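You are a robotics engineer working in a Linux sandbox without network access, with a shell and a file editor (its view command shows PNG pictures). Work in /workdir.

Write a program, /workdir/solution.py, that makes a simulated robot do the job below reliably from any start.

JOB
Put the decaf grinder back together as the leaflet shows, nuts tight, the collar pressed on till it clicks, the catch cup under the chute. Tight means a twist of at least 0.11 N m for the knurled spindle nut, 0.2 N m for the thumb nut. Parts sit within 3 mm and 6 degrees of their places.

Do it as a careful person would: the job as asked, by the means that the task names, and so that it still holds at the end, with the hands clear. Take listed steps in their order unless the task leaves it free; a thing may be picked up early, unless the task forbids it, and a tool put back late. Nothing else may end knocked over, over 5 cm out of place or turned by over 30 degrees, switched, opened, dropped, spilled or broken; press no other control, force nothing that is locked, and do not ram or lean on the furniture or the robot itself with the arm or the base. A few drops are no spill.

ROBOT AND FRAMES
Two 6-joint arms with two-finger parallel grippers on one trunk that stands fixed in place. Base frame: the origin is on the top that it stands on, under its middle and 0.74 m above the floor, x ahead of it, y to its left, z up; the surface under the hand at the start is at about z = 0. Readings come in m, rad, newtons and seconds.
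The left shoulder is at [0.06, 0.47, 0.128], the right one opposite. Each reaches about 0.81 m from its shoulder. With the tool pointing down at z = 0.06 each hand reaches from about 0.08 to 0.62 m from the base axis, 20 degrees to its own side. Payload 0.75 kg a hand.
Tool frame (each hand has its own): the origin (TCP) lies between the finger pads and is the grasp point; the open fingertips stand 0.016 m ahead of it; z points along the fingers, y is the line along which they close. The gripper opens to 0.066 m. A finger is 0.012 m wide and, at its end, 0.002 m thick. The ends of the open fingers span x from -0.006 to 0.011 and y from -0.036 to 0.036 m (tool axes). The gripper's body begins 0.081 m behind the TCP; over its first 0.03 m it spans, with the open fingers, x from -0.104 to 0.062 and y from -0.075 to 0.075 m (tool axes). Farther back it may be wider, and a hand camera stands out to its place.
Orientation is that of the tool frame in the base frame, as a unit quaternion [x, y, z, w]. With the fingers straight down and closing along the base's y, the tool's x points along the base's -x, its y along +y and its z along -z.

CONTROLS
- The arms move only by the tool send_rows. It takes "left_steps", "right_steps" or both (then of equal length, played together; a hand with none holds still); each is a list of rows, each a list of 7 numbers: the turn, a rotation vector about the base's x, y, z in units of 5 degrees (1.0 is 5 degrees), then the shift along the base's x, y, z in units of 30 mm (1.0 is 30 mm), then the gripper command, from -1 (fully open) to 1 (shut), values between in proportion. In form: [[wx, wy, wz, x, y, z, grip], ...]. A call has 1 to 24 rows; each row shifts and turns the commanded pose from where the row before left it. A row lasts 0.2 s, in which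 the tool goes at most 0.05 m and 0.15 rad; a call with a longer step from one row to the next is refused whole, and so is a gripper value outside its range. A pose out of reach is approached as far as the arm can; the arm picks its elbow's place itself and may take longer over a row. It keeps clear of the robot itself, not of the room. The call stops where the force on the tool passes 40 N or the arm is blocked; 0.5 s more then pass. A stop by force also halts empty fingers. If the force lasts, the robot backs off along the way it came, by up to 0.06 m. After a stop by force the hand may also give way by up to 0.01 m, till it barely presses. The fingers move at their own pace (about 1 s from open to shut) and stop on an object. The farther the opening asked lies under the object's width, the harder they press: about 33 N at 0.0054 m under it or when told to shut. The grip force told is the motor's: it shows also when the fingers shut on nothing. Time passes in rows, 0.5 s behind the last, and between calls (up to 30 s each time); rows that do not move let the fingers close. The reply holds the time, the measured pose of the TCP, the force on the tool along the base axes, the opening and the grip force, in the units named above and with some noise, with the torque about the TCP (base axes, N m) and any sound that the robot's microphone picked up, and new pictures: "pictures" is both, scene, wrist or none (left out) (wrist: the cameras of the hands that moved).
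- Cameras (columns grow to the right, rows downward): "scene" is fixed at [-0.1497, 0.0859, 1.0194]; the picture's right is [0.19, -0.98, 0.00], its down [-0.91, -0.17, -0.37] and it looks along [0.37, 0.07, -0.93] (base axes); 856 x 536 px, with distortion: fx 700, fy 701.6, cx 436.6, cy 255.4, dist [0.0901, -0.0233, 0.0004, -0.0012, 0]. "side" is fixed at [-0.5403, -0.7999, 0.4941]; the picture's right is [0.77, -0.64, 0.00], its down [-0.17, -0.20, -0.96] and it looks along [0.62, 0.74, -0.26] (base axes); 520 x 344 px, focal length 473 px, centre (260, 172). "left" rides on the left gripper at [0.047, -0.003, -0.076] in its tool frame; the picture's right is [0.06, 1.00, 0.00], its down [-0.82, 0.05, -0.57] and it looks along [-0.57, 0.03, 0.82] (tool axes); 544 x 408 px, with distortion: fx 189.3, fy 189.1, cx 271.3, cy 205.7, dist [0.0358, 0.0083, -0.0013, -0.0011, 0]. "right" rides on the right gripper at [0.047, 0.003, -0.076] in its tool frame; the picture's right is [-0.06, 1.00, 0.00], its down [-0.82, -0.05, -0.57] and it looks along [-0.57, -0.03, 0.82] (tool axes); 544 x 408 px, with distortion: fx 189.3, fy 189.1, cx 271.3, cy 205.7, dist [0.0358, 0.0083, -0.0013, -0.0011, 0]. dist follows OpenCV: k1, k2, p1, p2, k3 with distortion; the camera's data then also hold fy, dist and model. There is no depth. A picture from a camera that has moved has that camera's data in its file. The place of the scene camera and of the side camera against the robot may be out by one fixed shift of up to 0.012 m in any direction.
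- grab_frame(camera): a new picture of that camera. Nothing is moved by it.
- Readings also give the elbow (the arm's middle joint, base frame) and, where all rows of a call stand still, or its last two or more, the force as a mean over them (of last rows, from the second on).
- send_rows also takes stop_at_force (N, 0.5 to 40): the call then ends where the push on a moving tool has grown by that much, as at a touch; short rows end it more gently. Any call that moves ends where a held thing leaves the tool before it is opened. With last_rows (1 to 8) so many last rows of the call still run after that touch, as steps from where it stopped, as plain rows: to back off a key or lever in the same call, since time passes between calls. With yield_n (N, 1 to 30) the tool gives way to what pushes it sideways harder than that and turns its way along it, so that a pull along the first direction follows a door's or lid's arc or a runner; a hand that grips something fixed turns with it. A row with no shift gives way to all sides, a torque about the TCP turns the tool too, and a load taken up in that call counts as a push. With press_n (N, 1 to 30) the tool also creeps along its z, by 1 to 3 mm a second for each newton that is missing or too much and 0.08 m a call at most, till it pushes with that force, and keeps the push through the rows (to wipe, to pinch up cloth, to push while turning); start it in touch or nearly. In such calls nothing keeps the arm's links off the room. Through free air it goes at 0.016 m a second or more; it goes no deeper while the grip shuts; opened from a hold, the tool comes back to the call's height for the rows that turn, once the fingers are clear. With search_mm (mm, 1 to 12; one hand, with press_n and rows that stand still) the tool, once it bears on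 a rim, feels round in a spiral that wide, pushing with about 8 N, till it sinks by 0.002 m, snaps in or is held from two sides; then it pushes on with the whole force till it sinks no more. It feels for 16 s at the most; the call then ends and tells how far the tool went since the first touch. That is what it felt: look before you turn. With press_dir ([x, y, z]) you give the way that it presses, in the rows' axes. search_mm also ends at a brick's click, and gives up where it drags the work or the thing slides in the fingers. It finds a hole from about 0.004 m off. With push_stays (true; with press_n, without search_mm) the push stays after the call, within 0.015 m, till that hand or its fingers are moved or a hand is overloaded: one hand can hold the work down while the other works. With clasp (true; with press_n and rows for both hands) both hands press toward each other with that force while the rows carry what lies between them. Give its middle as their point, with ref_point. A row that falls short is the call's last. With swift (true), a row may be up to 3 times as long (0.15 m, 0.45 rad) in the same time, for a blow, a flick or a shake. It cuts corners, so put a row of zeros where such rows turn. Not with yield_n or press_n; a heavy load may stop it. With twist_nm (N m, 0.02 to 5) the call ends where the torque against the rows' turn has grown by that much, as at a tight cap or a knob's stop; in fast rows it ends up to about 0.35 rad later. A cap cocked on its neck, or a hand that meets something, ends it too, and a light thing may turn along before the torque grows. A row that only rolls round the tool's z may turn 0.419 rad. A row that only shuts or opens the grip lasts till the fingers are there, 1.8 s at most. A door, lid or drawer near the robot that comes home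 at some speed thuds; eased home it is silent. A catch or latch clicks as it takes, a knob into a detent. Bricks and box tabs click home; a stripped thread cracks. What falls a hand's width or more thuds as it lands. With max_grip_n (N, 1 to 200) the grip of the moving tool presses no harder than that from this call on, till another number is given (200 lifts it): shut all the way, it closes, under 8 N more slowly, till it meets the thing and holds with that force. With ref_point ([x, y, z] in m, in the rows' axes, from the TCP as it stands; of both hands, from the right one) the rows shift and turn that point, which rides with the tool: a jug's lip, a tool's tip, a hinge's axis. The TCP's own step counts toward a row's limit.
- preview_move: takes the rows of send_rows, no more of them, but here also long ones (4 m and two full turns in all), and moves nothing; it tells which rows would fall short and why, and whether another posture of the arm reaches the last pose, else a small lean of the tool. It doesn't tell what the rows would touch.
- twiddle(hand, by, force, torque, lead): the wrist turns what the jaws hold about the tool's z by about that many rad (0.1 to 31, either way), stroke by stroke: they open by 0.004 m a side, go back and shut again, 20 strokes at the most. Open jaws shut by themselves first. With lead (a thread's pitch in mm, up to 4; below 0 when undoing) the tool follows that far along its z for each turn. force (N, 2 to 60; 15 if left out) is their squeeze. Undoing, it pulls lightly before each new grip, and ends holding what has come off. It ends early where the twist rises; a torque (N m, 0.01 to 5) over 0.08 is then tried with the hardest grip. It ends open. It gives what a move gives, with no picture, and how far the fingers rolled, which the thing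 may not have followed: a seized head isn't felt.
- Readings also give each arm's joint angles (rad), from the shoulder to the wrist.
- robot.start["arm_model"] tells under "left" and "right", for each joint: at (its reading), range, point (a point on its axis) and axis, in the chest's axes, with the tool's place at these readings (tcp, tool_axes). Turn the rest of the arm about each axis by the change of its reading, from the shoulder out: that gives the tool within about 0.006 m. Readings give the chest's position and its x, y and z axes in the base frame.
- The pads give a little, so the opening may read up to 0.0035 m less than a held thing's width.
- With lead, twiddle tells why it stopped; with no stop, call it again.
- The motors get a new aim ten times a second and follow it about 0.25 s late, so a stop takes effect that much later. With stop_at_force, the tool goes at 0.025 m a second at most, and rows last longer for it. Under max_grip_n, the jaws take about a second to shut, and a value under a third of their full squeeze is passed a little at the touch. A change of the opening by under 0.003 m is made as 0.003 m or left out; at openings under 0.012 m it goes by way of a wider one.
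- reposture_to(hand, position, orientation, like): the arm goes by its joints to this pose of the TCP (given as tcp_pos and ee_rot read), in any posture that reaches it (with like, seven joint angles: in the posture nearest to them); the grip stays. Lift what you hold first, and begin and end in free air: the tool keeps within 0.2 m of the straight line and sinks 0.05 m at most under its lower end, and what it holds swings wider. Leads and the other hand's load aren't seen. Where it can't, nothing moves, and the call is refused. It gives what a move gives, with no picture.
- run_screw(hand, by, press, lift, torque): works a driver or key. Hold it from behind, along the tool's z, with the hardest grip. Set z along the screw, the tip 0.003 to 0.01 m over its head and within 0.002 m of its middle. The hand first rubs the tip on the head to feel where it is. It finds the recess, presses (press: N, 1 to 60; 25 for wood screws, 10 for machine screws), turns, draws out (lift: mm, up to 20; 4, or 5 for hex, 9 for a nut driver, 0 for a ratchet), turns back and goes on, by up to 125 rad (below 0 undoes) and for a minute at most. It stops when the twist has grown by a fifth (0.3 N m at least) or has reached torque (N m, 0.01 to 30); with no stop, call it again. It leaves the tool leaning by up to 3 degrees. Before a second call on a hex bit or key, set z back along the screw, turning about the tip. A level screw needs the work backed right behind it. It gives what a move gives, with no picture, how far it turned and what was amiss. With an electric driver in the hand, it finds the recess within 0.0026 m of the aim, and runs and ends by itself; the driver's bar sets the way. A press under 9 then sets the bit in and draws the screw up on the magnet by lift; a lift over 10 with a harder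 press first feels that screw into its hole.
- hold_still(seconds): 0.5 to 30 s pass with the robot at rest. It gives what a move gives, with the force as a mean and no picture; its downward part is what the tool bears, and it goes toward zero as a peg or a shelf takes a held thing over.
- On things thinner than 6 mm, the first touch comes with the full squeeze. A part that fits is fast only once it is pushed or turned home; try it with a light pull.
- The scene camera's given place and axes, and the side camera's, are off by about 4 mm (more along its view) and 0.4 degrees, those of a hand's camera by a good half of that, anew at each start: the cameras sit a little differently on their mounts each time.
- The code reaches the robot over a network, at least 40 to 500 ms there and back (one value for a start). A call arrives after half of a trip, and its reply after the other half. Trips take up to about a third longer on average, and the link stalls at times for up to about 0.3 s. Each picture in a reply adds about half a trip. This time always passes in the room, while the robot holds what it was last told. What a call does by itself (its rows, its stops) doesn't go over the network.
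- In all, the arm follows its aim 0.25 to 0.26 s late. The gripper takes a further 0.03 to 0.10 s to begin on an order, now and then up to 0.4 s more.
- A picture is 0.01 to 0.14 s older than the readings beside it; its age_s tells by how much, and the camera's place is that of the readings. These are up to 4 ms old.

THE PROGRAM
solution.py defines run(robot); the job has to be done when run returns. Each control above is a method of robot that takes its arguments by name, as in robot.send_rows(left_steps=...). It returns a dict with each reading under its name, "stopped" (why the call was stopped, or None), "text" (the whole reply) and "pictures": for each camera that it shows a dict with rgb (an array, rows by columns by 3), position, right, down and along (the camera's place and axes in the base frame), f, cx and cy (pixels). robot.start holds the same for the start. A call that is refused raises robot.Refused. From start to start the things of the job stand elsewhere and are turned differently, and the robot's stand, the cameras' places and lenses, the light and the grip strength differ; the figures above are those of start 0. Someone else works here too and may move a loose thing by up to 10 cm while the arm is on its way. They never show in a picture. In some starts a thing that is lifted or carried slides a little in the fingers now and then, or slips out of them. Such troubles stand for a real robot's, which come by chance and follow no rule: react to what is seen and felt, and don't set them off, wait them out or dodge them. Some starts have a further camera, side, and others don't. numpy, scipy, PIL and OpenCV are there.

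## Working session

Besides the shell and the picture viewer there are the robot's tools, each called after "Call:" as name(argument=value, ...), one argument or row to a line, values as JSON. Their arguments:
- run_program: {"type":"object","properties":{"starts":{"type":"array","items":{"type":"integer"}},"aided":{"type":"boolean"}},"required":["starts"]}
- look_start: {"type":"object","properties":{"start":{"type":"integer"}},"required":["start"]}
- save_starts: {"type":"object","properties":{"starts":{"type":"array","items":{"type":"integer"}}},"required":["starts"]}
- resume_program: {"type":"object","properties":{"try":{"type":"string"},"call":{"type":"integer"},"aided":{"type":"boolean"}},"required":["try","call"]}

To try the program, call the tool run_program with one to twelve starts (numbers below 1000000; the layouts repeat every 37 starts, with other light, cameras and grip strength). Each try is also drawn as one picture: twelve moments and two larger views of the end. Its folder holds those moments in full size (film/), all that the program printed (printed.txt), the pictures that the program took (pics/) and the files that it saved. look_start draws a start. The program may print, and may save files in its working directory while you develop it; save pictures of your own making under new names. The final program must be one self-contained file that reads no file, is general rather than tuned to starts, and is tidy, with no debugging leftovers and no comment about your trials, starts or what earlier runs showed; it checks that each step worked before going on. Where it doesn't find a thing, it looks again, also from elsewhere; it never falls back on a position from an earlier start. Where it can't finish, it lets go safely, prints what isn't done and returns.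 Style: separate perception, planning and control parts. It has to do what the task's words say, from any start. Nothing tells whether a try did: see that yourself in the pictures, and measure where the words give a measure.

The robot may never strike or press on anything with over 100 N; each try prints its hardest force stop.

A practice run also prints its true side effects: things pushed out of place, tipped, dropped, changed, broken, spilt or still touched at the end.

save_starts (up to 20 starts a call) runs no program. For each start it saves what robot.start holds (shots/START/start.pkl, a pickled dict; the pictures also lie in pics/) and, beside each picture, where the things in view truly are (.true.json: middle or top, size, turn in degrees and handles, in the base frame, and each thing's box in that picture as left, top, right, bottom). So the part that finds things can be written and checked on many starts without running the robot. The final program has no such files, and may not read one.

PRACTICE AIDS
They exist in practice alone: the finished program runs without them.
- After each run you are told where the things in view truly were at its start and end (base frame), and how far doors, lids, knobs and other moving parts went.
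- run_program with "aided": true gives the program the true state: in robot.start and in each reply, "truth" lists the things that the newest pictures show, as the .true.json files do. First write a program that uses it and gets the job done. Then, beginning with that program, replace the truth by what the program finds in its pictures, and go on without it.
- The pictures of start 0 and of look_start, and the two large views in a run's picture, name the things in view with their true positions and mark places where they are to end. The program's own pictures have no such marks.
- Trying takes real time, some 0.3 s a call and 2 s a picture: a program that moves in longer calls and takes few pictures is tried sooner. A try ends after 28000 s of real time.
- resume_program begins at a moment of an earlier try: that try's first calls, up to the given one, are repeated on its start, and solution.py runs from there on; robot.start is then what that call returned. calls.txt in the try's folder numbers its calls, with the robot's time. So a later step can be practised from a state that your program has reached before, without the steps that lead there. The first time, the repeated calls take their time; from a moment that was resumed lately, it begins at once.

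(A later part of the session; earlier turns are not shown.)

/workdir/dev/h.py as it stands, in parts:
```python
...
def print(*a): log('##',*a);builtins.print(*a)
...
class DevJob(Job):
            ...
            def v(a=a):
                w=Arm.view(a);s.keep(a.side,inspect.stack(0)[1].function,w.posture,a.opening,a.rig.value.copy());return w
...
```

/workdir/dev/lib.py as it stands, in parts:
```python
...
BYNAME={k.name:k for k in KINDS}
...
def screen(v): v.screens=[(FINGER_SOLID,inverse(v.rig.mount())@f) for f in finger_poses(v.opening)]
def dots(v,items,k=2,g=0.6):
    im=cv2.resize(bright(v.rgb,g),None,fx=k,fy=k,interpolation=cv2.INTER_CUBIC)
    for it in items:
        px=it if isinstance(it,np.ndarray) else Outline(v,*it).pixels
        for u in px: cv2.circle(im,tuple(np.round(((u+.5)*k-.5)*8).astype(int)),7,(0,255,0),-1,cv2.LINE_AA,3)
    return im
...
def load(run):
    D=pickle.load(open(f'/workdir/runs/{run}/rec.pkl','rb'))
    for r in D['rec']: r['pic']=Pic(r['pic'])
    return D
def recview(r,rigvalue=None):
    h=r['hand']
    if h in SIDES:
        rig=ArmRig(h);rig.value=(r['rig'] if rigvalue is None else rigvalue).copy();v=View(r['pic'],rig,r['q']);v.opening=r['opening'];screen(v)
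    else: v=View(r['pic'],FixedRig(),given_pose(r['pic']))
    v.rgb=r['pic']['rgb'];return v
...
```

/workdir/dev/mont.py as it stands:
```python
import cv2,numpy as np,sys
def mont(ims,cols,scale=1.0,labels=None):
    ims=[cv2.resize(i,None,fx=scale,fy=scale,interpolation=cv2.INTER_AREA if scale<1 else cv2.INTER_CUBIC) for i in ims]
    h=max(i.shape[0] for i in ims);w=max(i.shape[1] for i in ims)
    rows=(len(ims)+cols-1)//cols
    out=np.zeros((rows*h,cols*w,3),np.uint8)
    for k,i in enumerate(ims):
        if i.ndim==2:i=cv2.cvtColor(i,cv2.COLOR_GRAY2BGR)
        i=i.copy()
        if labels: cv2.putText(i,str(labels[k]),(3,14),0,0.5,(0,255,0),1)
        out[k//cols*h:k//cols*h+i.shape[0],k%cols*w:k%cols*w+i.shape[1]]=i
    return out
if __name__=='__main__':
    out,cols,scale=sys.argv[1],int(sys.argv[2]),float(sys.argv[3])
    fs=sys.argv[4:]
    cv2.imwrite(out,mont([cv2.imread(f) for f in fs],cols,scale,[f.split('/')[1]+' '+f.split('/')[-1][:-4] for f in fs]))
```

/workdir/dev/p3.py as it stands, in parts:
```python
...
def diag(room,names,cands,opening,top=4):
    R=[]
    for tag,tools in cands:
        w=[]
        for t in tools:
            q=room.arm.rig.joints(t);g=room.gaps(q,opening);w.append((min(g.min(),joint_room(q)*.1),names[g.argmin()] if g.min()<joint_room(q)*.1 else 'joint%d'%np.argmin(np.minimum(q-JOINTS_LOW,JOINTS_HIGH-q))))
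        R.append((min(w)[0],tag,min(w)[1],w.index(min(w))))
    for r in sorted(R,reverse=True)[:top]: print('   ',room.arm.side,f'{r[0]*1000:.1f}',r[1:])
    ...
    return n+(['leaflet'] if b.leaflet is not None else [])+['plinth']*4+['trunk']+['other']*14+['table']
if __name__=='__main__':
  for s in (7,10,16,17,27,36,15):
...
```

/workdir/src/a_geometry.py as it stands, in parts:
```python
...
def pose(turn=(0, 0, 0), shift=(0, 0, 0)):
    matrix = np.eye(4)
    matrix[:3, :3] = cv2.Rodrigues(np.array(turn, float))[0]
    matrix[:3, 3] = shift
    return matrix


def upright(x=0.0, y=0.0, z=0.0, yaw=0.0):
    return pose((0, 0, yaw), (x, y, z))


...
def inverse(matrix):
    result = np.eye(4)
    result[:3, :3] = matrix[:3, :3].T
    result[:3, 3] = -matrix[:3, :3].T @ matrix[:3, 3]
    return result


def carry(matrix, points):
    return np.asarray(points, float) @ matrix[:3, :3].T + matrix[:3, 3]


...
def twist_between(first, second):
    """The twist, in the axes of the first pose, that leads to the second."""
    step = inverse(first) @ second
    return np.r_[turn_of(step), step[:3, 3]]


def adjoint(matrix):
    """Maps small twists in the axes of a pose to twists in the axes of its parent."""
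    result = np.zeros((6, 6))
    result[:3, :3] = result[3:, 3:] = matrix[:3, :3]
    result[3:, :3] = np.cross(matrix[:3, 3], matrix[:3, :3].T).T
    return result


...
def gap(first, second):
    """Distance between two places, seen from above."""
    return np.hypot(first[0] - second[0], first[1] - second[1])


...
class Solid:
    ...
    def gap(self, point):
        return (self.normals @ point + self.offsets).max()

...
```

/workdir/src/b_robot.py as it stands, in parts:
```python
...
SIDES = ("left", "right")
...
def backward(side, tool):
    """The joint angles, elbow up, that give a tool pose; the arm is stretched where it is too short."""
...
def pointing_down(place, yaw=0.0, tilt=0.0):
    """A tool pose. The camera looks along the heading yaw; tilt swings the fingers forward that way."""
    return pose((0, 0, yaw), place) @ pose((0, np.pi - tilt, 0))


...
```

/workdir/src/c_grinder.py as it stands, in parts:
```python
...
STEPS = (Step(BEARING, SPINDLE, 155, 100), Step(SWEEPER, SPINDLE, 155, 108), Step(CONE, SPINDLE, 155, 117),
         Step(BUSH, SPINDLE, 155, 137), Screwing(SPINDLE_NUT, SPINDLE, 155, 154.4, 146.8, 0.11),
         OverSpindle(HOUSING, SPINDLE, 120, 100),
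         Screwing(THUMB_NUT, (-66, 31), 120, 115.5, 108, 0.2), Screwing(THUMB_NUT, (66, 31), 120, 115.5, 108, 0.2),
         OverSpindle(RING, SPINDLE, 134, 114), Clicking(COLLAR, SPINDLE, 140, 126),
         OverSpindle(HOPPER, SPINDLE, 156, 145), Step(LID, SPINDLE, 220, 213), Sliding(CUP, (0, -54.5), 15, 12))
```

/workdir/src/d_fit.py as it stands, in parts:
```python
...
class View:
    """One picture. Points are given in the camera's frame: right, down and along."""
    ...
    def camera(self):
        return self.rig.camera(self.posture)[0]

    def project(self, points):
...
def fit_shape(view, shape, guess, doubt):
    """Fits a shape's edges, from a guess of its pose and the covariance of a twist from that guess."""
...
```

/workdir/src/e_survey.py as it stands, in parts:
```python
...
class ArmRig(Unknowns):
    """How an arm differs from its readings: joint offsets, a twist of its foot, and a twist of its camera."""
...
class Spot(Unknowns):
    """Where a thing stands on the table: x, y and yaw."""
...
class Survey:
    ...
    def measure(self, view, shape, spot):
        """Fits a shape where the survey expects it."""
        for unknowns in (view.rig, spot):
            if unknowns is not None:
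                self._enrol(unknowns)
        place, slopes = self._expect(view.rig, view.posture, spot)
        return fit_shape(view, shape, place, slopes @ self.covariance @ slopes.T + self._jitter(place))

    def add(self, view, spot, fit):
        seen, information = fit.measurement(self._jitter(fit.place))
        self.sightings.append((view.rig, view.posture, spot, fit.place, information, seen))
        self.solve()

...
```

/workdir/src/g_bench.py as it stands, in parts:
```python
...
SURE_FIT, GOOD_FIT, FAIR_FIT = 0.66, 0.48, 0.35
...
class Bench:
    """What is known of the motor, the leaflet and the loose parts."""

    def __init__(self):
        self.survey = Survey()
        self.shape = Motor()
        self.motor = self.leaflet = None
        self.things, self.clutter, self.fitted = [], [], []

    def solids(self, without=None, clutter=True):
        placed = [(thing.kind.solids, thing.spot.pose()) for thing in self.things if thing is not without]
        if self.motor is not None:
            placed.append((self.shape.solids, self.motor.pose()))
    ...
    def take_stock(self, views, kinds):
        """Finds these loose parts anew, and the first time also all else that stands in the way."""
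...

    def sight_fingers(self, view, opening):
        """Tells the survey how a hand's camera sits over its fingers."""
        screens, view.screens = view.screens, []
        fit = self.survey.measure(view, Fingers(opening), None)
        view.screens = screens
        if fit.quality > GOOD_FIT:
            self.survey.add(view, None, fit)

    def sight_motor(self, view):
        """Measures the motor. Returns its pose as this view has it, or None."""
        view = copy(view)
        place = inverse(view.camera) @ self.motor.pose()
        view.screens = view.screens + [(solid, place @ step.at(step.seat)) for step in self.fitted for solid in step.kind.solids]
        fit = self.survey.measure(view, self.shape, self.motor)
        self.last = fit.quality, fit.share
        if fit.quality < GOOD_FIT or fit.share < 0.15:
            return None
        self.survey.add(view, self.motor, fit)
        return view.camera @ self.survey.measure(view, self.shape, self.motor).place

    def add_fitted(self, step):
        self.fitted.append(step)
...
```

View /workdir/dev/v/a.png

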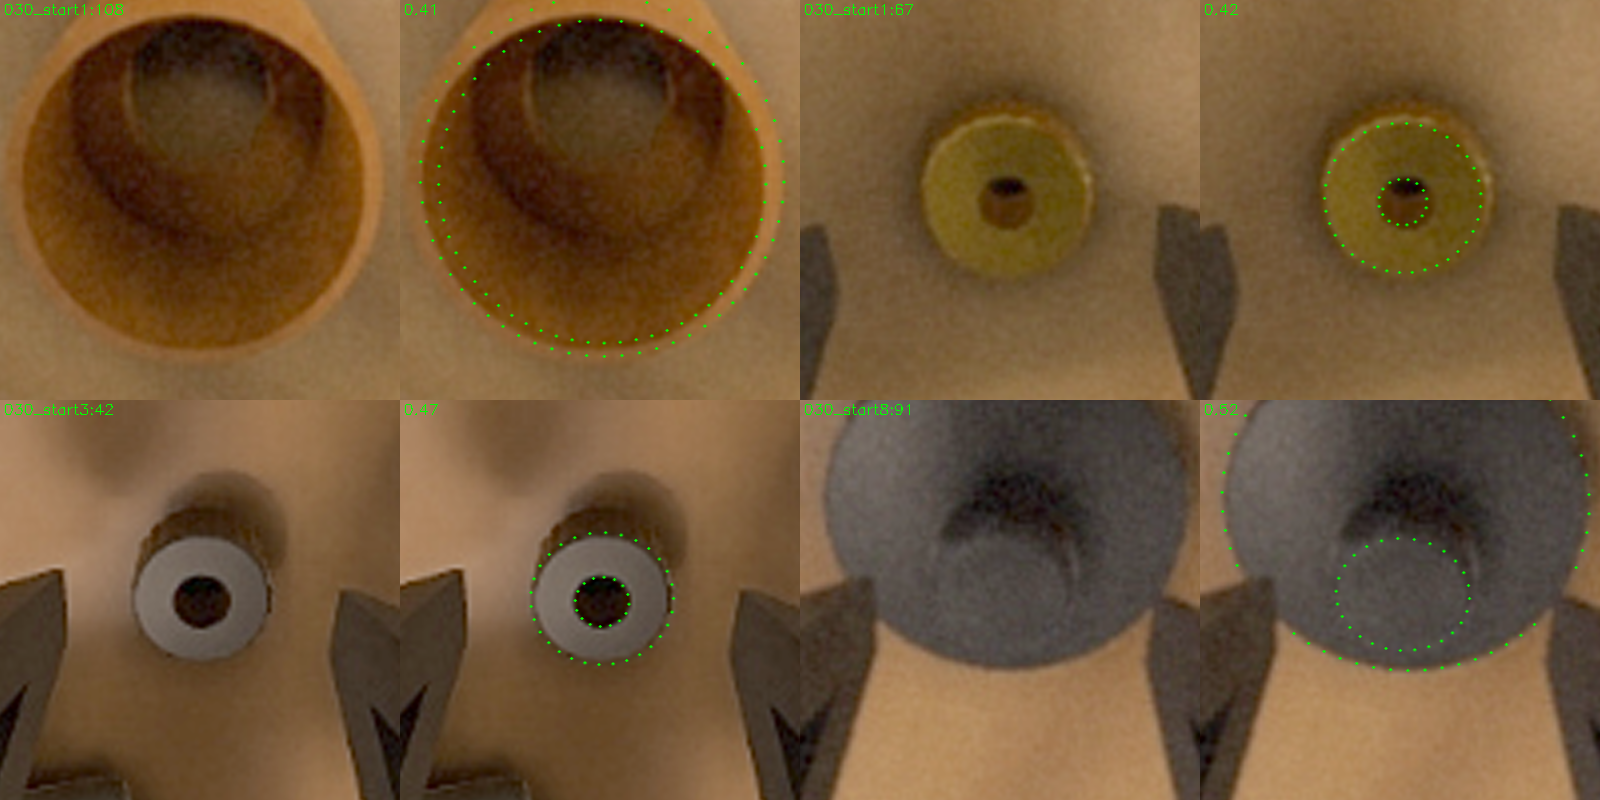

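```bash
cd /workdir/dev; export OMP_NUM_THREADS=1 OPENBLAS_NUM_THREADS=1; cat > s3.py <<'E'
from lib import *
for run in sys.argv[1:]:
    D=load(run);out=[];last=None
    for i,r in enumerate(D['rec']):
        if not r['tag'].startswith('sight'):last=None;continue
        k=BYNAME[r['tag'][6:]];v=recview(r)
        tool=v.rig.tool(r['q']);t=min(r['truth'][k.name],key=lambda t:gap(t['centre'],tool[:3,3]))
        m=r['truth']['grinder motor'][0];off=r['motor'][:2]-np.array(m['centre'][:2])
        g=inverse(v.camera)@upright(*(t['centre'][:2]+off),0,np.radians(t['yaw']))
        f=fit_shape(v,k,g,np.diag(np.square([.005,.005,.05,.005,.005,.005])));z=(v.camera@f.place)[2,3]*1000
        out.append((f" {r['hand'][0].upper()}:{k.name.split()[-1][:4]} " if last!=(k,r['hand']) else '/')+(f'{z:.1f}' if f.quality>.45 else '?'));last=(k,r['hand'])
    print(run[4:],''.join(out))
E
python3 s3.py $(cd ../runs; ls -d 030*)
```

```text
start0  L:bear 0.5/0.4 L:swee -0.4/0.1 L:burr 1.6/0.7 L:bush 0.5/1.6 L:nut -4.2/-3.3 L:hous -1.2/-0.3 L:nut 0.4/0.8 L:nut 1.2/4.8 L:nut 4.1/2.4 L:burr -0.4/-0.5 L:burr -0.3/-0.3 L:burr -0.9/-0.7 L:coll -1.1/-0.9 R:hopp 0.1/0.2 L:hopp -0.8/-1.1 L:lid -1.7/-1.4 L:cup 2.5/1.0 L:cup 1.6/-1.3
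start1  L:bear 0.2/0.2 L:swee -1.5/0.4/0.5 L:burr 1.4/0.8 L:bush 2.2/1.3 L:nut -0.3/-1.7 L:hous -1.8/-1.1 R:nut 5.4/3.6 L:nut -2.6/-2.9 R:nut 12.4/10.8 L:nut -2.3/-1.5 L:burr -0.1/-0.5 L:coll -2.4/-1.7 R:hopp 5.5 R:hopp 4.0 R:hopp 3.1/2.1 L:hopp -1.0/-0.9 L:lid -1.2/-1.4 L:cup 1.5/2.3
start2  L:bear 5.8/3.3 L:swee -0.5/0.1/-0.0 L:burr 0.4/-0.0 L:bush 0.9/-0.3 L:nut -0.9/-2.4 L:nut -2.3/-3.7 L:hous -1.1/-0.8 L:nut -0.6 L:nut -1.6/-0.9 R:nut 5.4/3.4 L:nut 2.0/1.2 L:burr 0.5/0.4 L:burr 0.4/0.5 L:coll 0.2/0.1 L:hopp -0.9/-0.4 R:lid 0.0/0.6 L:lid -0.5/-0.8 L:cup 1.7/1.9 L:cup 1.3/1.0
start3  L:bear 5.0/3.1 L:swee 0.1/0.2/0.2 L:burr 0.8/0.8 L:bush 2.0/0.8 L:nut -5.6/-5.2 L:hous -2.7/-1.4 L:nut -0.2/-0.6 L:nut 1.6/4.1 L:nut -1.1/-0.7 L:burr -0.6/-0.1 L:coll -0.2/-0.5 L:hopp -0.3/-0.4 L:lid 0.6/-0.1 L:cup -1.1/-0.4
start4  L:bear 4.7/3.0 L:swee -0.4/-1.0 L:burr -0.7 L:burr 0.8/0.3 L:bush 2.8/2.7 L:nut -0.5/-1.8 L:hous -2.2/-1.9 L:nut -0.2/-0.4 L:nut 1.5/2.9 L:burr -0.2/0.0 L:coll -0.1/-0.4 R:hopp 0.5/0.1 L:hopp -0.9/-0.6 L:lid -0.8/-0.6 L:lid -0.7/-0.3 L:lid -0.7/-0.3 R:cup 1.9/2.2 L:cup 0.9/1.2
start5  L:bear 5.0/2.6 L:swee -0.6/0.2/0.6 L:burr 0.6/0.2 L:bush 1.8/2.9 L:nut -1.7/-2.1 L:hous -1.3/-0.7 L:nut -1.4/-1.0 L:nut 3.7/-1.0 L:burr -1.1 L:burr -1.5/-0.7 L:coll -0.4/-0.6 R:hopp 0.6/0.2 L:hopp -1.2/-0.9 R:lid -0.7/-0.2 L:lid -0.7/-1.2 L:cup 2.3/1.9
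start6  L:bear 5.9/4.2 L:swee -0.5/-0.8 L:burr 0.3/0.5 L:bush 2.7/1.7 L:nut -2.8/-1.9 L:hous -1.4/-0.3 L:nut -0.6/-1.0 R:nut 6.3/-0.3 L:nut 1.9/2.2 L:burr -0.3/0.1 R:coll -1.0/-0.4 L:coll -0.9/-0.8 L:hopp -0.4/-1.3 L:hopp -0.3/-0.4 L:hopp -0.5/-0.3 L:hopp -0.4/-0.3 L:hopp -1.0/-0.7 L:lid 1.1/0.6 R:cup 2.3/2.0 L:cup 0.9/0.6 L:cup 1.2/1.4
start8  L:bear 0.8/2.0 L:swee 1.4/0.9/1.0 L:burr 0.2/0.5 L:bush 1.6/0.5 L:nut -1.6/-1.3 L:hous -0.9/-0.8 L:nut -1.1/3.4 R:nut 4.6/2.8 L:nut 1.0/1.0 L:burr -1.0/-0.9 L:coll 0.1/-1.1 R:hopp -0.3/-0.3 L:hopp -1.1/-1.4 L:lid -0.4/-1.0 L:cup -2.1/-0.9
```

```bash
cd /workdir/dev; export OMP_NUM_THREADS=1 OPENBLAS_NUM_THREADS=1; cat > s4.py <<'E'
from lib import *
def replay(run,upto=None,verbose=True):
    D=load(run);b=Bench();rigs={h:ArmRig(h) for h in SIDES};rec=D['rec'];b.motor=Spot(*rec[0]['motor'],spread=.008,yaw_spread=.02);n={h:0 for h in SIDES}
    for i,r in enumerate(rec):
        if r['tour']>0 or r['hand'] not in SIDES: break
        h=r['hand'];v=View(r['pic'],rigs[h],r['q']);v.opening=r['opening'];screen(v);v.rgb=r['pic']['rgb']
        if n[h]<2: b.sight_fingers(v,r['opening'])
        n[h]+=1
        before=v.camera;p=b.sight_motor(v)
        if verbose and h=='right':print(i,h,'q %.2f share %.2f'%b.last,'cam',(v.camera[:3,3]*1000).round(),'moved',twist_between(before,v.camera)*1000,None if p is None else twist_between(b.motor.pose(),p)*1000)
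    return D,b,rigs
if __name__=='__main__':
  for run in sys.argv[1:]:
    D,b,rigs=replay(run)
    print(rigs['right'].value*1000);print(D['rigs']['right']*1000)
    r=[r for r in D['rec'] if r['hand']=='right' and r['tag'].startswith('sight')][-1]
    c,J=rigs['right'].camera(r['q']);col=b.survey.columns[rigs['right']];C=J@b.survey.covariance[col,col]@J.T;print('sigma z',np.sqrt(c[2,:3]@C[3:,3:]@c[2,:3])*1000, c[2,3]-recview(r).camera[2,3])
E
python3 s4.py 030_start1 030_start5
```

```text
9 right q 0.63 share 1.00 cam [279. -63. 314.] moved [10.85 62.38 21.58 -4.8  -1.98 -2.76] [-5.23  3.41 -0.81 -1.3  -0.23 -0.82]
10 right q 0.74 share 0.48 cam [201.   8. 265.] moved [-9.43  1.97 -6.9  -0.34  0.31 -0.62] [-2.74 -0.09 -0.98 -0.1  -0.14 -0.51]
11 right q 0.86 share 0.84 cam [398. -72. 251.] moved [ 3.48  1.75 -7.45 -0.67 -0.08 -1.31] [-0.46  1.23 -2.1  -0.47  0.48 -0.05]
12 right q 0.74 share 0.90 cam [291. -19. 208.] moved [-0.76  0.21 -0.68 -0.08 -0.21 -0.18] [-0.66 -0.48 -0.16 -0.05 -0.08 -0.22]
13 right q 1.00 share 0.45 cam [ 369. -128.  303.] moved [-0.67 -1.56  0.45  0.57  0.23  0.01] [-0.44  0.46  0.73 -0.04 -0.39  0.04]
14 right q 0.94 share 0.13 cam [ 406. -244.  304.] moved [0. 0. 0. 0. 0. 0.] None
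15 right q 0.81 share 1.00 cam [ 323. -162.  304.] moved [ 0.46 -0.27 -0.28 -0.07  0.6  -0.  ] [-0.31  0.73 -0.41  0.06  0.05  0.21]
16 right q 0.00 share 0.00 cam [  95. -161.  305.] moved [0. 0. 0. 0. 0. 0.] None
17 right q 0.81 share 1.00 cam [ 293. -322.  302.] moved [ 0.61  1.31  0.26 -0.4   0.3  -0.18] [ 2.88  1.64 -0.43 -0.27  0.9   0.48]
[-13.86  -1.41  -2.52  47.66   9.38 -20.44   1.17   7.04  -0.06   0.4   -2.62   1.27  -1.23   3.27   1.54   2.49  -1.12   4.44]
[-15.46   0.81   0.54  45.3   15.64 -18.19   8.01   3.27  -0.07   1.08  -7.43   0.7   -0.4    1.57   0.99   2.8   -1.12   4.1 ]
sigma z 0.7090544565697106 -0.001607816872919915
9 right q 0.88 share 1.00 cam [270. -58. 318.] moved [  7.91  41.23 -37.66  -2.81  -0.23  -1.25] [ 0.09 -0.15 -0.25 -0.01  0.09 -0.06]
10 right q 0.81 share 0.49 cam [199.  12. 276.] moved [-0.46  4.19 -6.1  -1.06  2.35  2.66] [-0.86  0.38 -0.7   0.14 -0.29  0.33]
11 right q 0.88 share 0.86 cam [398. -67. 264.] moved [ 0.56  1.57  1.14  0.55 -0.13  0.26] [ 0.4   0.32 -1.12 -0.13  0.29  0.1 ]
12 right q 0.79 share 0.89 cam [291. -21. 217.] moved [-0.99  0.47 -0.71  0.25 -0.83 -0.5 ] [-0.34 -0.55 -0.04 -0.06  0.19 -0.17]
13 right q 1.00 share 0.50 cam [ 372. -131.  315.] moved [-0.07 -0.39  0.16  0.2   0.02 -0.11] [ 0.04  0.21 -0.13  0.03  0.02 -0.02]
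14 right q 0.84 share 0.16 cam [ 408. -248.  315.] moved [ 0.62  0.77  1.21 -0.03  0.24  0.  ] [ 0.81 -0.7   0.34  0.19 -0.04 -0.29]
15 right q 0.76 share 1.00 cam [ 327. -166.  314.] moved [ 0.2   0.65 -0.34 -0.32  0.47 -0.1 ] [ 0.95  0.16 -0.51 -0.05  0.59 -0.33]
16 right q 1.00 share 0.09 cam [  96. -162.  315.] moved [0. 0. 0. 0. 0. 0.] None
17 right q 0.86 share 1.00 cam [ 297. -328.  317.] moved [ 0.87  0.61  0.06 -0.14  0.28 -0.17] [ 1.58  1.58 -0.18 -0.31  0.55  0.61]
[ -5.55   3.33  -0.69  12.36   7.13 -62.33   0.56   0.18  -0.02   1.14   0.28   1.2   -2.55  -0.2    3.45   2.24  -1.55  -0.13]
[ -3.88   0.52  -0.7   12.21   9.08 -62.21   0.98   1.16  -0.02  -3.33  -1.94  -0.09  -2.33  -0.86   3.27   2.36  -1.51  -0.06]
sigma z 0.4494282947371677 4.498502586533504e-05
```

```bash
cd /workdir/dev; export OMP_NUM_THREADS=1 OPENBLAS_NUM_THREADS=1; cat > s5.py <<'E'
from s4 import *
D,b,rigs=replay('030_start1',verbose=False);ims=[];L=[]
for i in (9,11,12,15):
    r=D['rec'][i];v=recview(r,rigs['right'].value);P=inverse(v.camera)@b.motor.pose();u=v.project(carry(P,[0,0,.05]))
    im=dots(v,[(b.shape,P)],4);x,y=(u*4).astype(int);im=cv2.copyMakeBorder(im,400,400,400,400,0);ims.append(im[y+40:y+760,x:x+800]);L.append(str(i))
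cv2.imwrite('v/a.png',mont(ims,2,1,L))
for s in ('030_start1','030_start5'):
  for r in load(s)['rec'][8:10]: p=r['pic'];print(r['hand'],p['f'],p.get('fy'),p['cx'],p['cy'],p.get('dist'))
E
python3 s5.py
```

```text
left 189.3 189.1 271.3 205.7 [ 0.04  0.01 -0.   -0.    0.  ]
right 189.3 189.1 271.3 205.7 [ 0.04  0.01 -0.   -0.    0.  ]
left 189.3 189.1 271.3 205.7 [ 0.04  0.01 -0.   -0.    0.  ]
right 189.3 189.1 271.3 205.7 [ 0.04  0.01 -0.   -0.    0.  ]
```

View /workdir/dev/v/a.png

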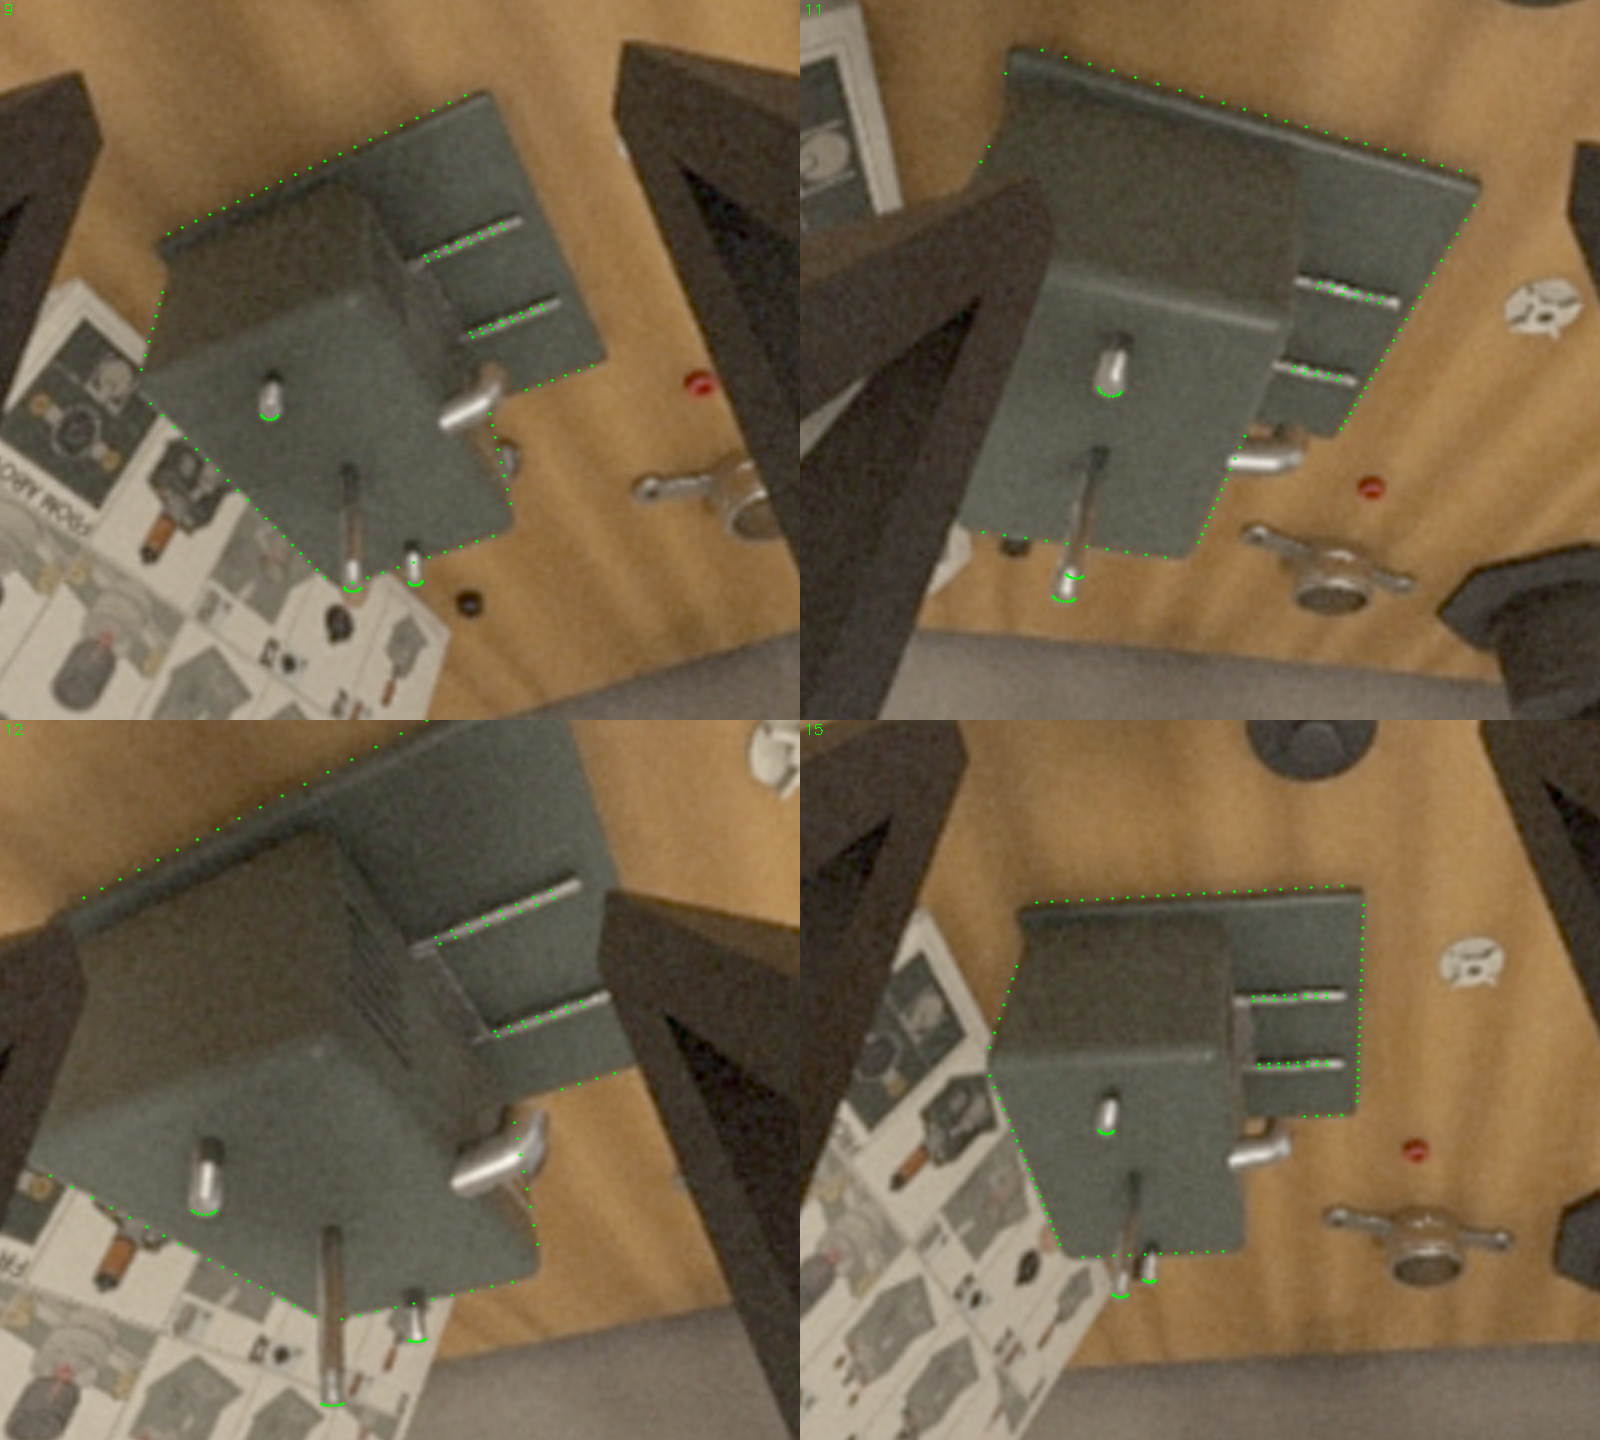

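```bash
cd /workdir; python3 - <<'E'
p='src/g_bench.py';s=open(p).read()
s=s.replace('''    def sight_fingers(self''','''    def triangulate(self, views):
        """Measures the larger parts in all views that show them well. That tells how the arms err far from the motor."""
        for thing in [thing for thing in self.things if thing.kind.radius > 0.02]:
            for view in sorted(views, key=lambda view: gap(view.camera[:3, 3], thing.spot.value))[:8]:
                fit = self.survey.measure(view, thing.kind, thing.spot)
                if fit.quality > GOOD_FIT and fit.share > 0.8:
                    self.survey.add(view, thing.spot, fit)

    def sight_fingers(self''')
open(p,'w').write(s)
E
cd dev; export OMP_NUM_THREADS=1 OPENBLAS_NUM_THREADS=1; cat > s6.py <<'E'
from lib import *
def zs(D,rigs,b):
    out=[];seen=set()
    for i,r in enumerate(D['rec']):
        if not r['tag'].startswith('sight'):continue
        k=BYNAME[r['tag'][6:]]
        if (k,r['hand']) in seen or (k.radius<.017 and r['hand']=='left'): continue
        seen.add((k,r['hand']));v0=recview(r);v=recview(r,rigs[r['hand']].value)
        tool=v0.rig.tool(r['q']);t=min(r['truth'][k.name],key=lambda t:gap(t['centre'],tool[:3,3]))
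        m=r['truth']['grinder motor'][0];off=r['motor'][:2]-np.array(m['centre'][:2])
        g=inverse(v0.camera)@upright(*(t['centre'][:2]+off),0,np.radians(t['yaw']));g=fit_shape(v0,k,g,np.diag(np.square([.002,.002,.05,.005,.005,.005]))).place
        out.append(f"{r['hand'][0].upper()}{k.name.split()[-1][:3]} {(v.camera@g)[2,3]*1000:4.1f}")
    return ' '.join(out)
for run in sys.argv[1:]:
    D=load(run);b=Bench();rigs={h:ArmRig(h) for h in SIDES};rec=D['rec'];b.motor=Spot(*rec[0]['motor'],spread=.008,yaw_spread=.02);n={h:0 for h in SIDES};views=[]
    for i,r in enumerate(rec):
        if r['tour']>0 or r['hand'] not in SIDES: break
        h=r['hand'];v=View(r['pic'],rigs[h],r['q']);v.opening=r['opening'];screen(v);views.append(v)
        if n[h]<2: b.sight_fingers(v,r['opening'])
        n[h]+=1;b.sight_motor(v)
    b.take_stock(views,[s.kind for s in STEPS]);print(run[4:],zs(D,rigs,b));n0=len(b.survey.sightings);t0=time.time()
    b.triangulate(views);print(run[4:],zs(D,rigs,b),'|',len(b.survey.sightings)-n0,f'{time.time()-t0:.0f}s',flush=True)
E
(python3 s6.py 030_start{0,1,2,3} > /tmp/o1 & python3 s6.py 030_start{4,5,6,8} > /tmp/o2; wait); cat /tmp/o1 /tmp/o2
```

```text
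start0 Lswe -0.2 Lbur  1.6 Lhou -1.3 Lbur  0.4 Lcol -0.6 Rhop -0.1 Lhop -0.5 Llid -1.6 Lcup  2.3
start0 Lswe  0.2 Lbur  2.4 Lhou -0.0 Lbur  0.4 Lcol -0.6 Rhop -0.7 Lhop -0.4 Llid -1.3 Lcup  2.6 | 25 2s
start1 Lswe -1.1 Lbur  1.5 Lhou -1.6 Rnut  0.4 Lbur -0.7 Lcol -3.2 Rhop  0.4 Lhop -1.5 Llid -1.3 Lcup  1.9
start1 Lswe -0.7 Lbur  1.8 Lhou -0.6 Rnut  0.8 Lbur  0.0 Lcol -2.7 Rhop -1.6 Lhop -1.1 Llid -1.4 Lcup  1.6 | 17 2s
start4 Lswe  0.2 Lbur -0.4 Lhou -1.7 Lbur  0.1 Lcol  0.2 Rhop  0.5 Lhop -0.8 Llid -0.5 Rcup  2.5 Lcup  0.8
start4 Lswe  0.8 Lbur  0.2 Lhou -1.0 Lbur  0.2 Lcol  0.2 Rhop -0.2 Lhop -0.3 Llid -0.7 Rcup  1.5 Lcup  1.2 | 23 2s
start5 Lswe -0.2 Lbur  1.2 Lhou -1.2 Lbur -0.6 Lcol -0.1 Rhop  0.6 Lhop -1.0 Rlid  0.1 Llid -0.7 Lcup  2.3
start5 Lswe  0.0 Lbur  1.2 Lhou -1.2 Lbur -0.4 Lcol  0.1 Rhop  0.1 Lhop -0.8 Rlid  0.1 Llid -0.4 Lcup  2.6 | 17 2s
start6 Lswe  0.3 Lbur  0.2 Lhou -1.1 Rnut 13.4 Lbur -0.1 Rcol  4.1 Lcol -0.3 Lhop  0.3 Llid  1.6 Rcup  9.2 Lcup  1.2
start6 Lswe  1.5 Lbur  0.5 Lhou -0.1 Rnut 10.4 Lbur -0.1 Rcol  1.7 Lcol -0.6 Lhop -0.2 Llid  0.9 Rcup  6.3 Lcup  0.7 | 19 2s
start8 Lswe  1.7 Lbur  1.0 Lhou  0.1 Rnut  4.5 Lbur -0.7 Lcol  0.2 Rhop  0.5 Lhop -1.0 Llid -0.9 Lcup -2.7
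start8 Lswe  1.9 Lbur  1.3 Lhou  0.5 Rnut  4.1 Lbur -0.6 Lcol  0.3 Rhop -0.3 Lhop -0.7 Llid -0.6 Lcup -2.3 | 18 2sTraceback (most recent call last):
  File "/workdir/dev/s6.py", line 15, in <module>
    D=load(run);b=Bench();rigs={h:ArmRig(h) for h in SIDES};rec=D['rec'];b.motor=Spot(*rec[0]['motor'],spread=.008,yaw_spread=.02);n={h:0 for h in SIDES};views=[]
                                                                                 ~~~~^^^^^^^^^^^^^^^^^^^^^^^^^^^^^^^^^^^^^^^^^^^^^
TypeError: lib.Spot() argument after * must be an iterable, not NoneType
```

```bash
cd /workdir/dev; export OMP_NUM_THREADS=1 OPENBLAS_NUM_THREADS=1; cat > s5.py <<'E'
from s4 import *
D,b,rigs=replay('030_start6',verbose=True);ims=[];L=[];print(rigs['right'].value*1000);print(D['rigs']['right']*1000)
for i in (9,11,12):
  for val in (rigs['right'].value,D['rigs']['right']):
    r=D['rec'][i];v=recview(r,val);P=inverse(v.camera)@(b.motor.pose() if val is rigs['right'].value else upright(*r['motor'][:2],0,r['motor'][2]));u=v.project(carry(P,[0,0,.05]))
    im=dots(v,[(b.shape,P)],3);x,y=(u*3).astype(int);im=cv2.copyMakeBorder(im,400,400,400,400,0);ims.append(im[y+150:y+650,x+100:x+700]);L.append(str(i))
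cv2.imwrite('v/a.png',mont(ims,2,1,L))
E
python3 s5.py
```

```text
9 right q 0.68 share 1.00 cam [272. -48. 323.] moved [ 13.34 -56.03  -2.16   8.61   8.04  -0.12] [-0.3   0.54  0.5  -0.06 -0.01 -0.02]
10 right q 0.65 share 0.50 cam [202.   6. 287.] moved [ 0.36 -2.21  5.53 -0.36 -1.99 -1.12] [-0.67 -1.41  0.2  -0.24 -0.37 -0.27]
11 right q 0.64 share 0.85 cam [407. -77. 273.] moved [  3.     1.1  -22.7   -6.37  -3.43  -2.47] [-1.98  1.97 -2.95 -1.22 -0.08 -0.3 ]
12 right q 0.60 share 0.88 cam [296. -29. 226.] moved [-3.54  2.57  1.15  3.4  -1.86 -2.28] [-0.44 -0.16 -3.32 -0.22  0.91 -0.54]
13 right q 0.96 share 0.43 cam [ 371. -136.  324.] moved [-2.47 -4.16  0.92  1.2   0.27  0.37] [-1.94  0.85  1.18 -0.42 -1.18  0.39]
14 right q 0.96 share 0.13 cam [ 405. -252.  326.] moved [0. 0. 0. 0. 0. 0.] None
15 right q 0.80 share 1.00 cam [ 326. -169.  326.] moved [-0.91 -0.56 -0.49 -0.26  0.58  0.3 ] [-1.71 -0.99  1.28  0.93 -0.38 -0.09]
16 right q 0.00 share 0.00 cam [  96. -168.  327.] moved [0. 0. 0. 0. 0. 0.] None
17 right q 0.91 share 1.00 cam [ 294. -328.  325.] moved [-2.11  1.07  1.52  0.22 -0.94  0.82] [ 0.84 -1.87  1.6   0.72 -0.28 -0.05]
[ 17.55   8.03   3.98 -57.08 -13.56  18.1   -6.17   2.76   0.08  -1.4    3.69  11.35  -4.2   -0.21  -0.11   1.19   0.2   -1.83]
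[ 21.66   3.7    0.84 -56.6  -21.49  22.92  -2.82  -3.74   0.1   -2.19   4.8   -0.62  -6.23  -0.35  -0.05   1.36   0.08  -2.13]
```

View /workdir/dev/v/a.png

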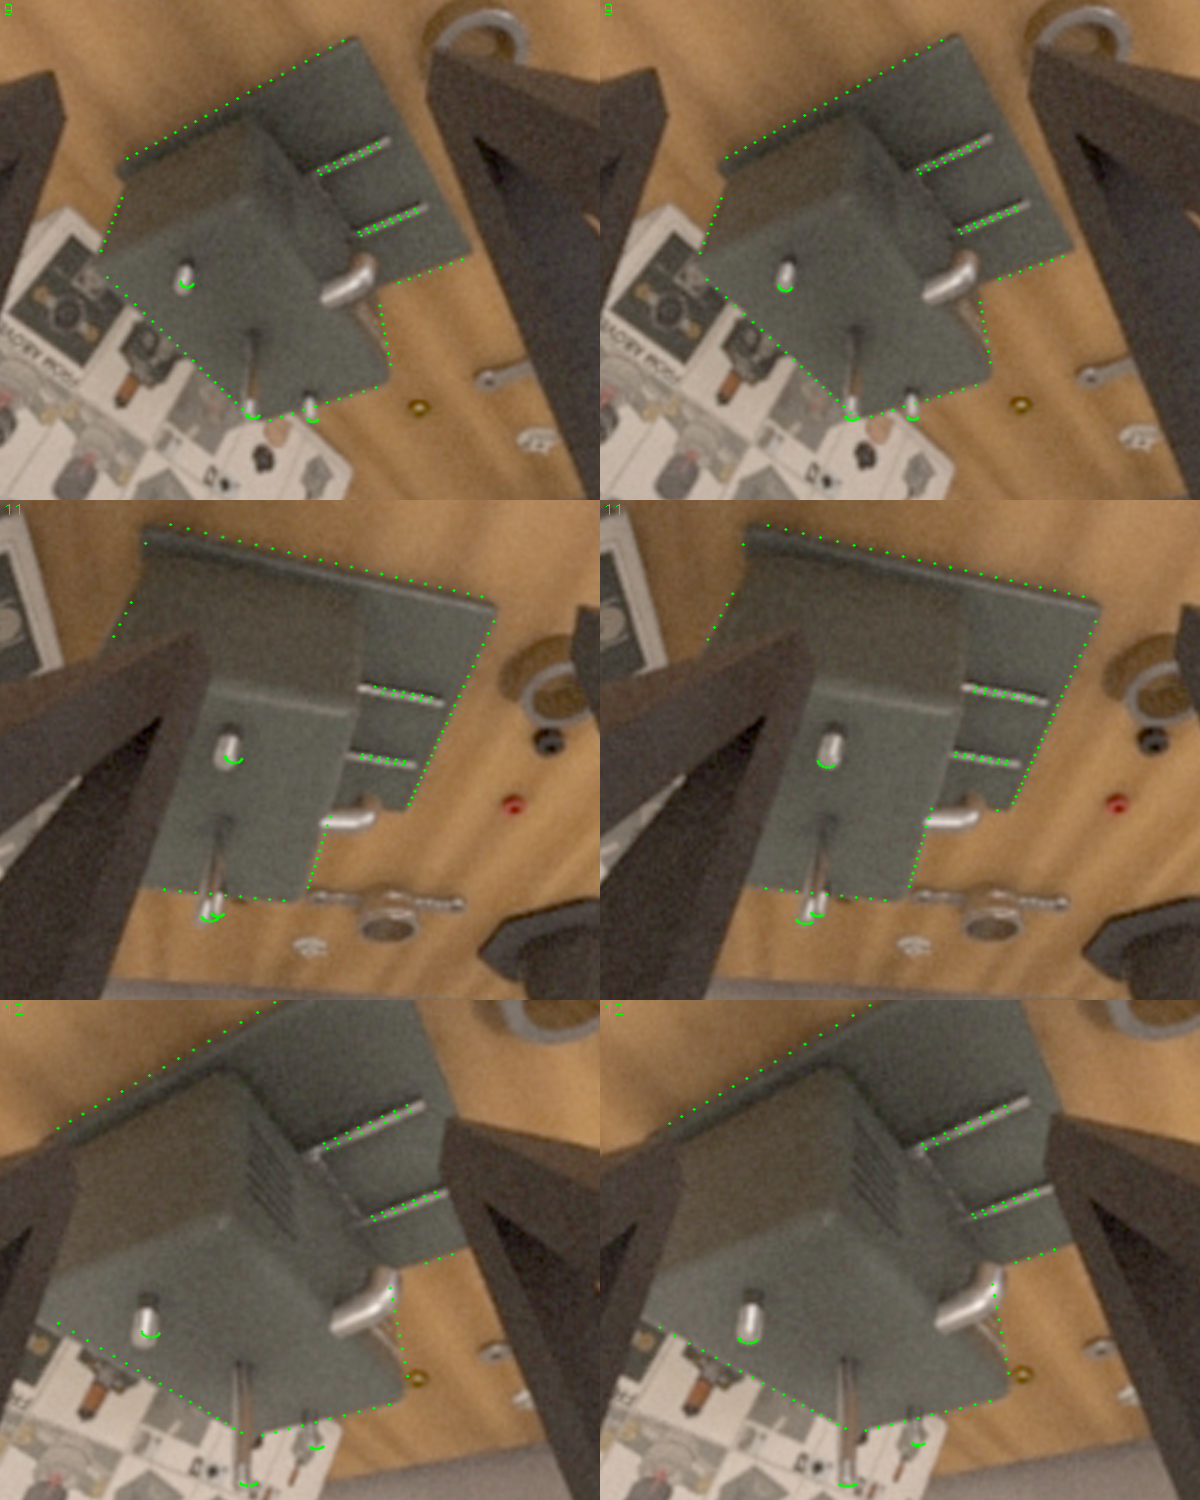

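```bash
cd /workdir; python3 - <<'E'
p='src/g_bench.py';s=open(p).read()
s=s.replace('''        fit = self.survey.measure(view, self.shape, self.motor)
        self.last = fit.quality, fit.share
''','''        fit = self.survey.measure(view, self.shape, self.motor)
        for _ in range(self.AGAIN):
            wider = fit_shape(view, self.shape, fit.place, self.WIDER)
            if wider.quality < fit.quality + 0.04:
                break
            fit = wider
        self.last = fit.quality, fit.share
''').replace('''    """What is known of the motor, the leaflet and the loose parts."""
''','''    """What is known of the motor, the leaflet and the loose parts."""
    AGAIN = 3
    WIDER = adjoint(upright(z=0.05)) @ np.diag(np.square([0.015] * 3 + [0.002] * 3)) @ adjoint(upright(z=0.05)).T
''')
open(p,'w').write(s)
E
cd dev; export OMP_NUM_THREADS=1 OPENBLAS_NUM_THREADS=1; cat > s7.py <<'E'
from lib import *
rng=np.random.default_rng(0)
for run in sys.argv[1:]:
  D=load(run);rec=[r for r in D['rec'] if r.get('tour',0)==0 and r['hand'] in SIDES and 'panel' not in r['tag']];rec=rec[[r['motor'] is not None for r in rec].index(True):]
  V=[View(r['pic'],None,r['q']) for r in rec];starts=[rec[0]['motor']+rng.normal(size=3)*[.003,.003,.005] for k in range(4)]
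  q={h:backward(h,pointing_down([.3,-.2 if h=='right' else .45,.02],.8 if h=='right' else 0)) for h in SIDES};q2=backward('left',pointing_down([.3,0,.02],-1))
  for again in (0,3):
    Bench.AGAIN=again;out=[];out2=[];ql=[]
    for m in starts:
        b=Bench();rigs={h:ArmRig(h) for h in SIDES};b.motor=Spot(*m,spread=.008,yaw_spread=.02);n={h:0 for h in SIDES};Q=[]
        for r,v in zip(rec,V):
            h=r['hand'];v.rig=rigs[h];v.opening=r['opening'];screen(v)
            if n[h]<2: b.sight_fingers(v,r['opening'])
            n[h]+=1
            if b.sight_motor(v) is not None and h=='right':Q.append(b.last[0])
        z=lambda:[rigs['right'].tool(q['right'])[2,3],rigs['left'].tool(q['left'])[2,3],rigs['left'].tool(q2)[2,3]]
        out.append(z());ql.append(np.mean(Q));b.take_stock(V,[s.kind for s in STEPS]);b.triangulate(V);out2.append(z())
    f=lambda o:' '.join(str((np.array(o)[:,k]*1000-20).round(1)) for k in range(3))
    print(run[4:],again,f(out),np.array(ql),'\n         ',f(out2),flush=True)
E
(python3 s7.py 030_start{0,1,2,3} > /tmp/o1 & python3 s7.py 030_start{4,5,6,8} > /tmp/o2; wait); cat /tmp/o1 /tmp/o2
```

```text
start0 0 [-1.9 -1.8 -1.9 -1.8] [-0.5 -0.5 -0.5 -0.5] [-1.1 -1.2 -1.2 -1.2] [0.9  0.91 0.9  0.9 ] 
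          [-2.7 -2.6 -2.7 -2.6] [0.3 0.3 0.2 0.3] [-1.2 -1.3 -1.3 -1.2]
start0 3 [-1.8 -1.8 -1.8 -1.8] [-0.4 -0.4 -0.4 -0.3] [-1.2 -1.2 -1.2 -1.2] [0.91 0.91 0.91 0.91] 
          [-2.7 -2.7 -2.7 -2.7] [0.3 0.3 0.3 0.4] [-1.2 -1.2 -1.2 -1.2]
start1 0 [1.3 1.1 1.  1.3] [-1.3 -1.3 -1.3 -1.3] [0.3 0.3 0.3 0.3] [0.8  0.79 0.79 0.81] 
          [-0.5 -0.6 -0.7 -0.5] [-0.6 -0.6 -0.6 -0.5] [0.2 0.2 0.2 0.2]
start1 3 [1.4 1.2 1.1 1.3] [-1.4 -1.3 -1.4 -1.3] [0.5 0.5 0.5 0.4] [0.84 0.83 0.82 0.83] 
          [-0.5 -0.6 -0.6 -0.6] [-0.5 -0.5 -0.5 -0.5] [0.3 0.3 0.3 0.3]
start2 0 [-0. -0. -0. -0.] [-1.1 -1.1 -1.  -1.1] [-1.9 -1.9 -2.  -1.9] [0.87 0.87 0.87 0.87] 
          [-0.6 -0.6 -0.6 -0.6] [-0.8 -0.8 -0.7 -0.8] [-2.  -2.  -2.1 -2. ]
start2 3 [-0.1 -0.  -0.1 -0. ] [-1.3 -1.3 -1.3 -1.3] [-1.8 -1.8 -1.8 -1.8] [0.89 0.89 0.89 0.89] 
          [-0.7 -0.7 -0.7 -0.6] [-0.9 -0.9 -0.9 -0.9] [-2. -2. -2. -2.]
start3 0 [-0.9 -0.9 -0.9 -1. ] [-1.8 -1.8 -1.8 -1.9] [-2.8 -2.8 -2.8 -2.8] [0.81 0.8  0.8  0.81] 
          [-2.4 -2.4 -2.4 -2.4] [-1.5 -1.5 -1.5 -1.5] [-2.5 -2.5 -2.5 -2.5]
start3 3 [-0.6 -0.5 -0.5 -0.4] [-2.1 -2.1 -2.1 -2.1] [-2.6 -2.6 -2.6 -2.6] [0.85 0.85 0.86 0.85] 
          [-2.4 -2.4 -2.3 -2.3] [-1.6 -1.5 -1.6 -1.6] [-2.3 -2.3 -2.3 -2.3]
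start4 0 [1.4 1.4 1.5 1.4] [-2.1 -2.1 -1.6 -2.1] [-3.5 -3.5 -3.3 -3.5] [0.82 0.83 0.83 0.83] 
          [0.1 0.  0.1 0. ] [-1.5 -1.5 -1.1 -1.5] [-3.4 -3.4 -3.2 -3.5]
start4 3 [1.4 1.4 1.4 1.3] [-2.1 -2.1 -1.7 -2.1] [-3.4 -3.4 -3.1 -3.4] [0.83 0.83 0.83 0.83] 
          [0.1 0.1 0.1 0.1] [-1.5 -1.5 -1.1 -1.5] [-3.4 -3.4 -3.1 -3.4]
start5 0 [0.2 0.3 0.2 0.2] [-0.8 -0.9 -0.9 -0.8] [-3.2 -3.5 -3.5 -3.5] [0.85 0.86 0.85 0.85] 
          [-0.4 -0.3 -0.4 -0.4] [-0.8 -0.9 -0.9 -0.8] [-3.  -3.3 -3.3 -3.2]
start5 3 [0.2 0.2 0.3 0.2] [-0.8 -0.9 -0.9 -0.8] [-3.1 -3.4 -3.4 -3.4] [0.88 0.88 0.88 0.88] 
          [0.9 0.6 0.7 0.9] [-0.8 -0.9 -0.9 -0.9] [-2.8 -3.1 -3.1 -3.1]
start6 0 [ 5.5 -1.7 -2.   5.7] [-0.9 -0.9 -0.9 -0.9] [1.5 1.5 1.5 1.5] [0.75 0.79 0.79 0.75] 
          [ 2.4 -2.  -2.3  2.4] [0.1 0.1 0.1 0.1] [0.9 1.1 1.1 1. ]
start6 3 [-1.6 -2.2 -1.7 -2.1] [-0.9 -0.8 -0.9 -0.9] [1.6 1.6 1.5 1.5] [0.84 0.83 0.84 0.83] 
          [-2.4 -2.6 -2.3 -2.6] [0.2 0.2 0.1 0.1] [1.1 1.1 1.1 1.1]
start8 0 [-1.5 -1.2 -1.5 -1.4] [0.4 0.5 0.5 0.5] [-2.2 -2.2 -2.2 -2.2] [0.79 0.8  0.79 0.79] 
          [-2.8 -2.7 -2.8 -2.8] [0.6 0.7 0.7 0.7] [-2.1 -2.1 -2.1 -2.1]
start8 3 [-1.4 -1.3 -1.3 -1.4] [0.6 0.7 0.6 0.6] [-2.1 -2.2 -2.2 -2.1] [0.79 0.8  0.8  0.8 ] 
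          [-2.8 -2.7 -2.8 -2.8] [0.7 0.8 0.8 0.7] [-2. -2. -2. -2.]
```

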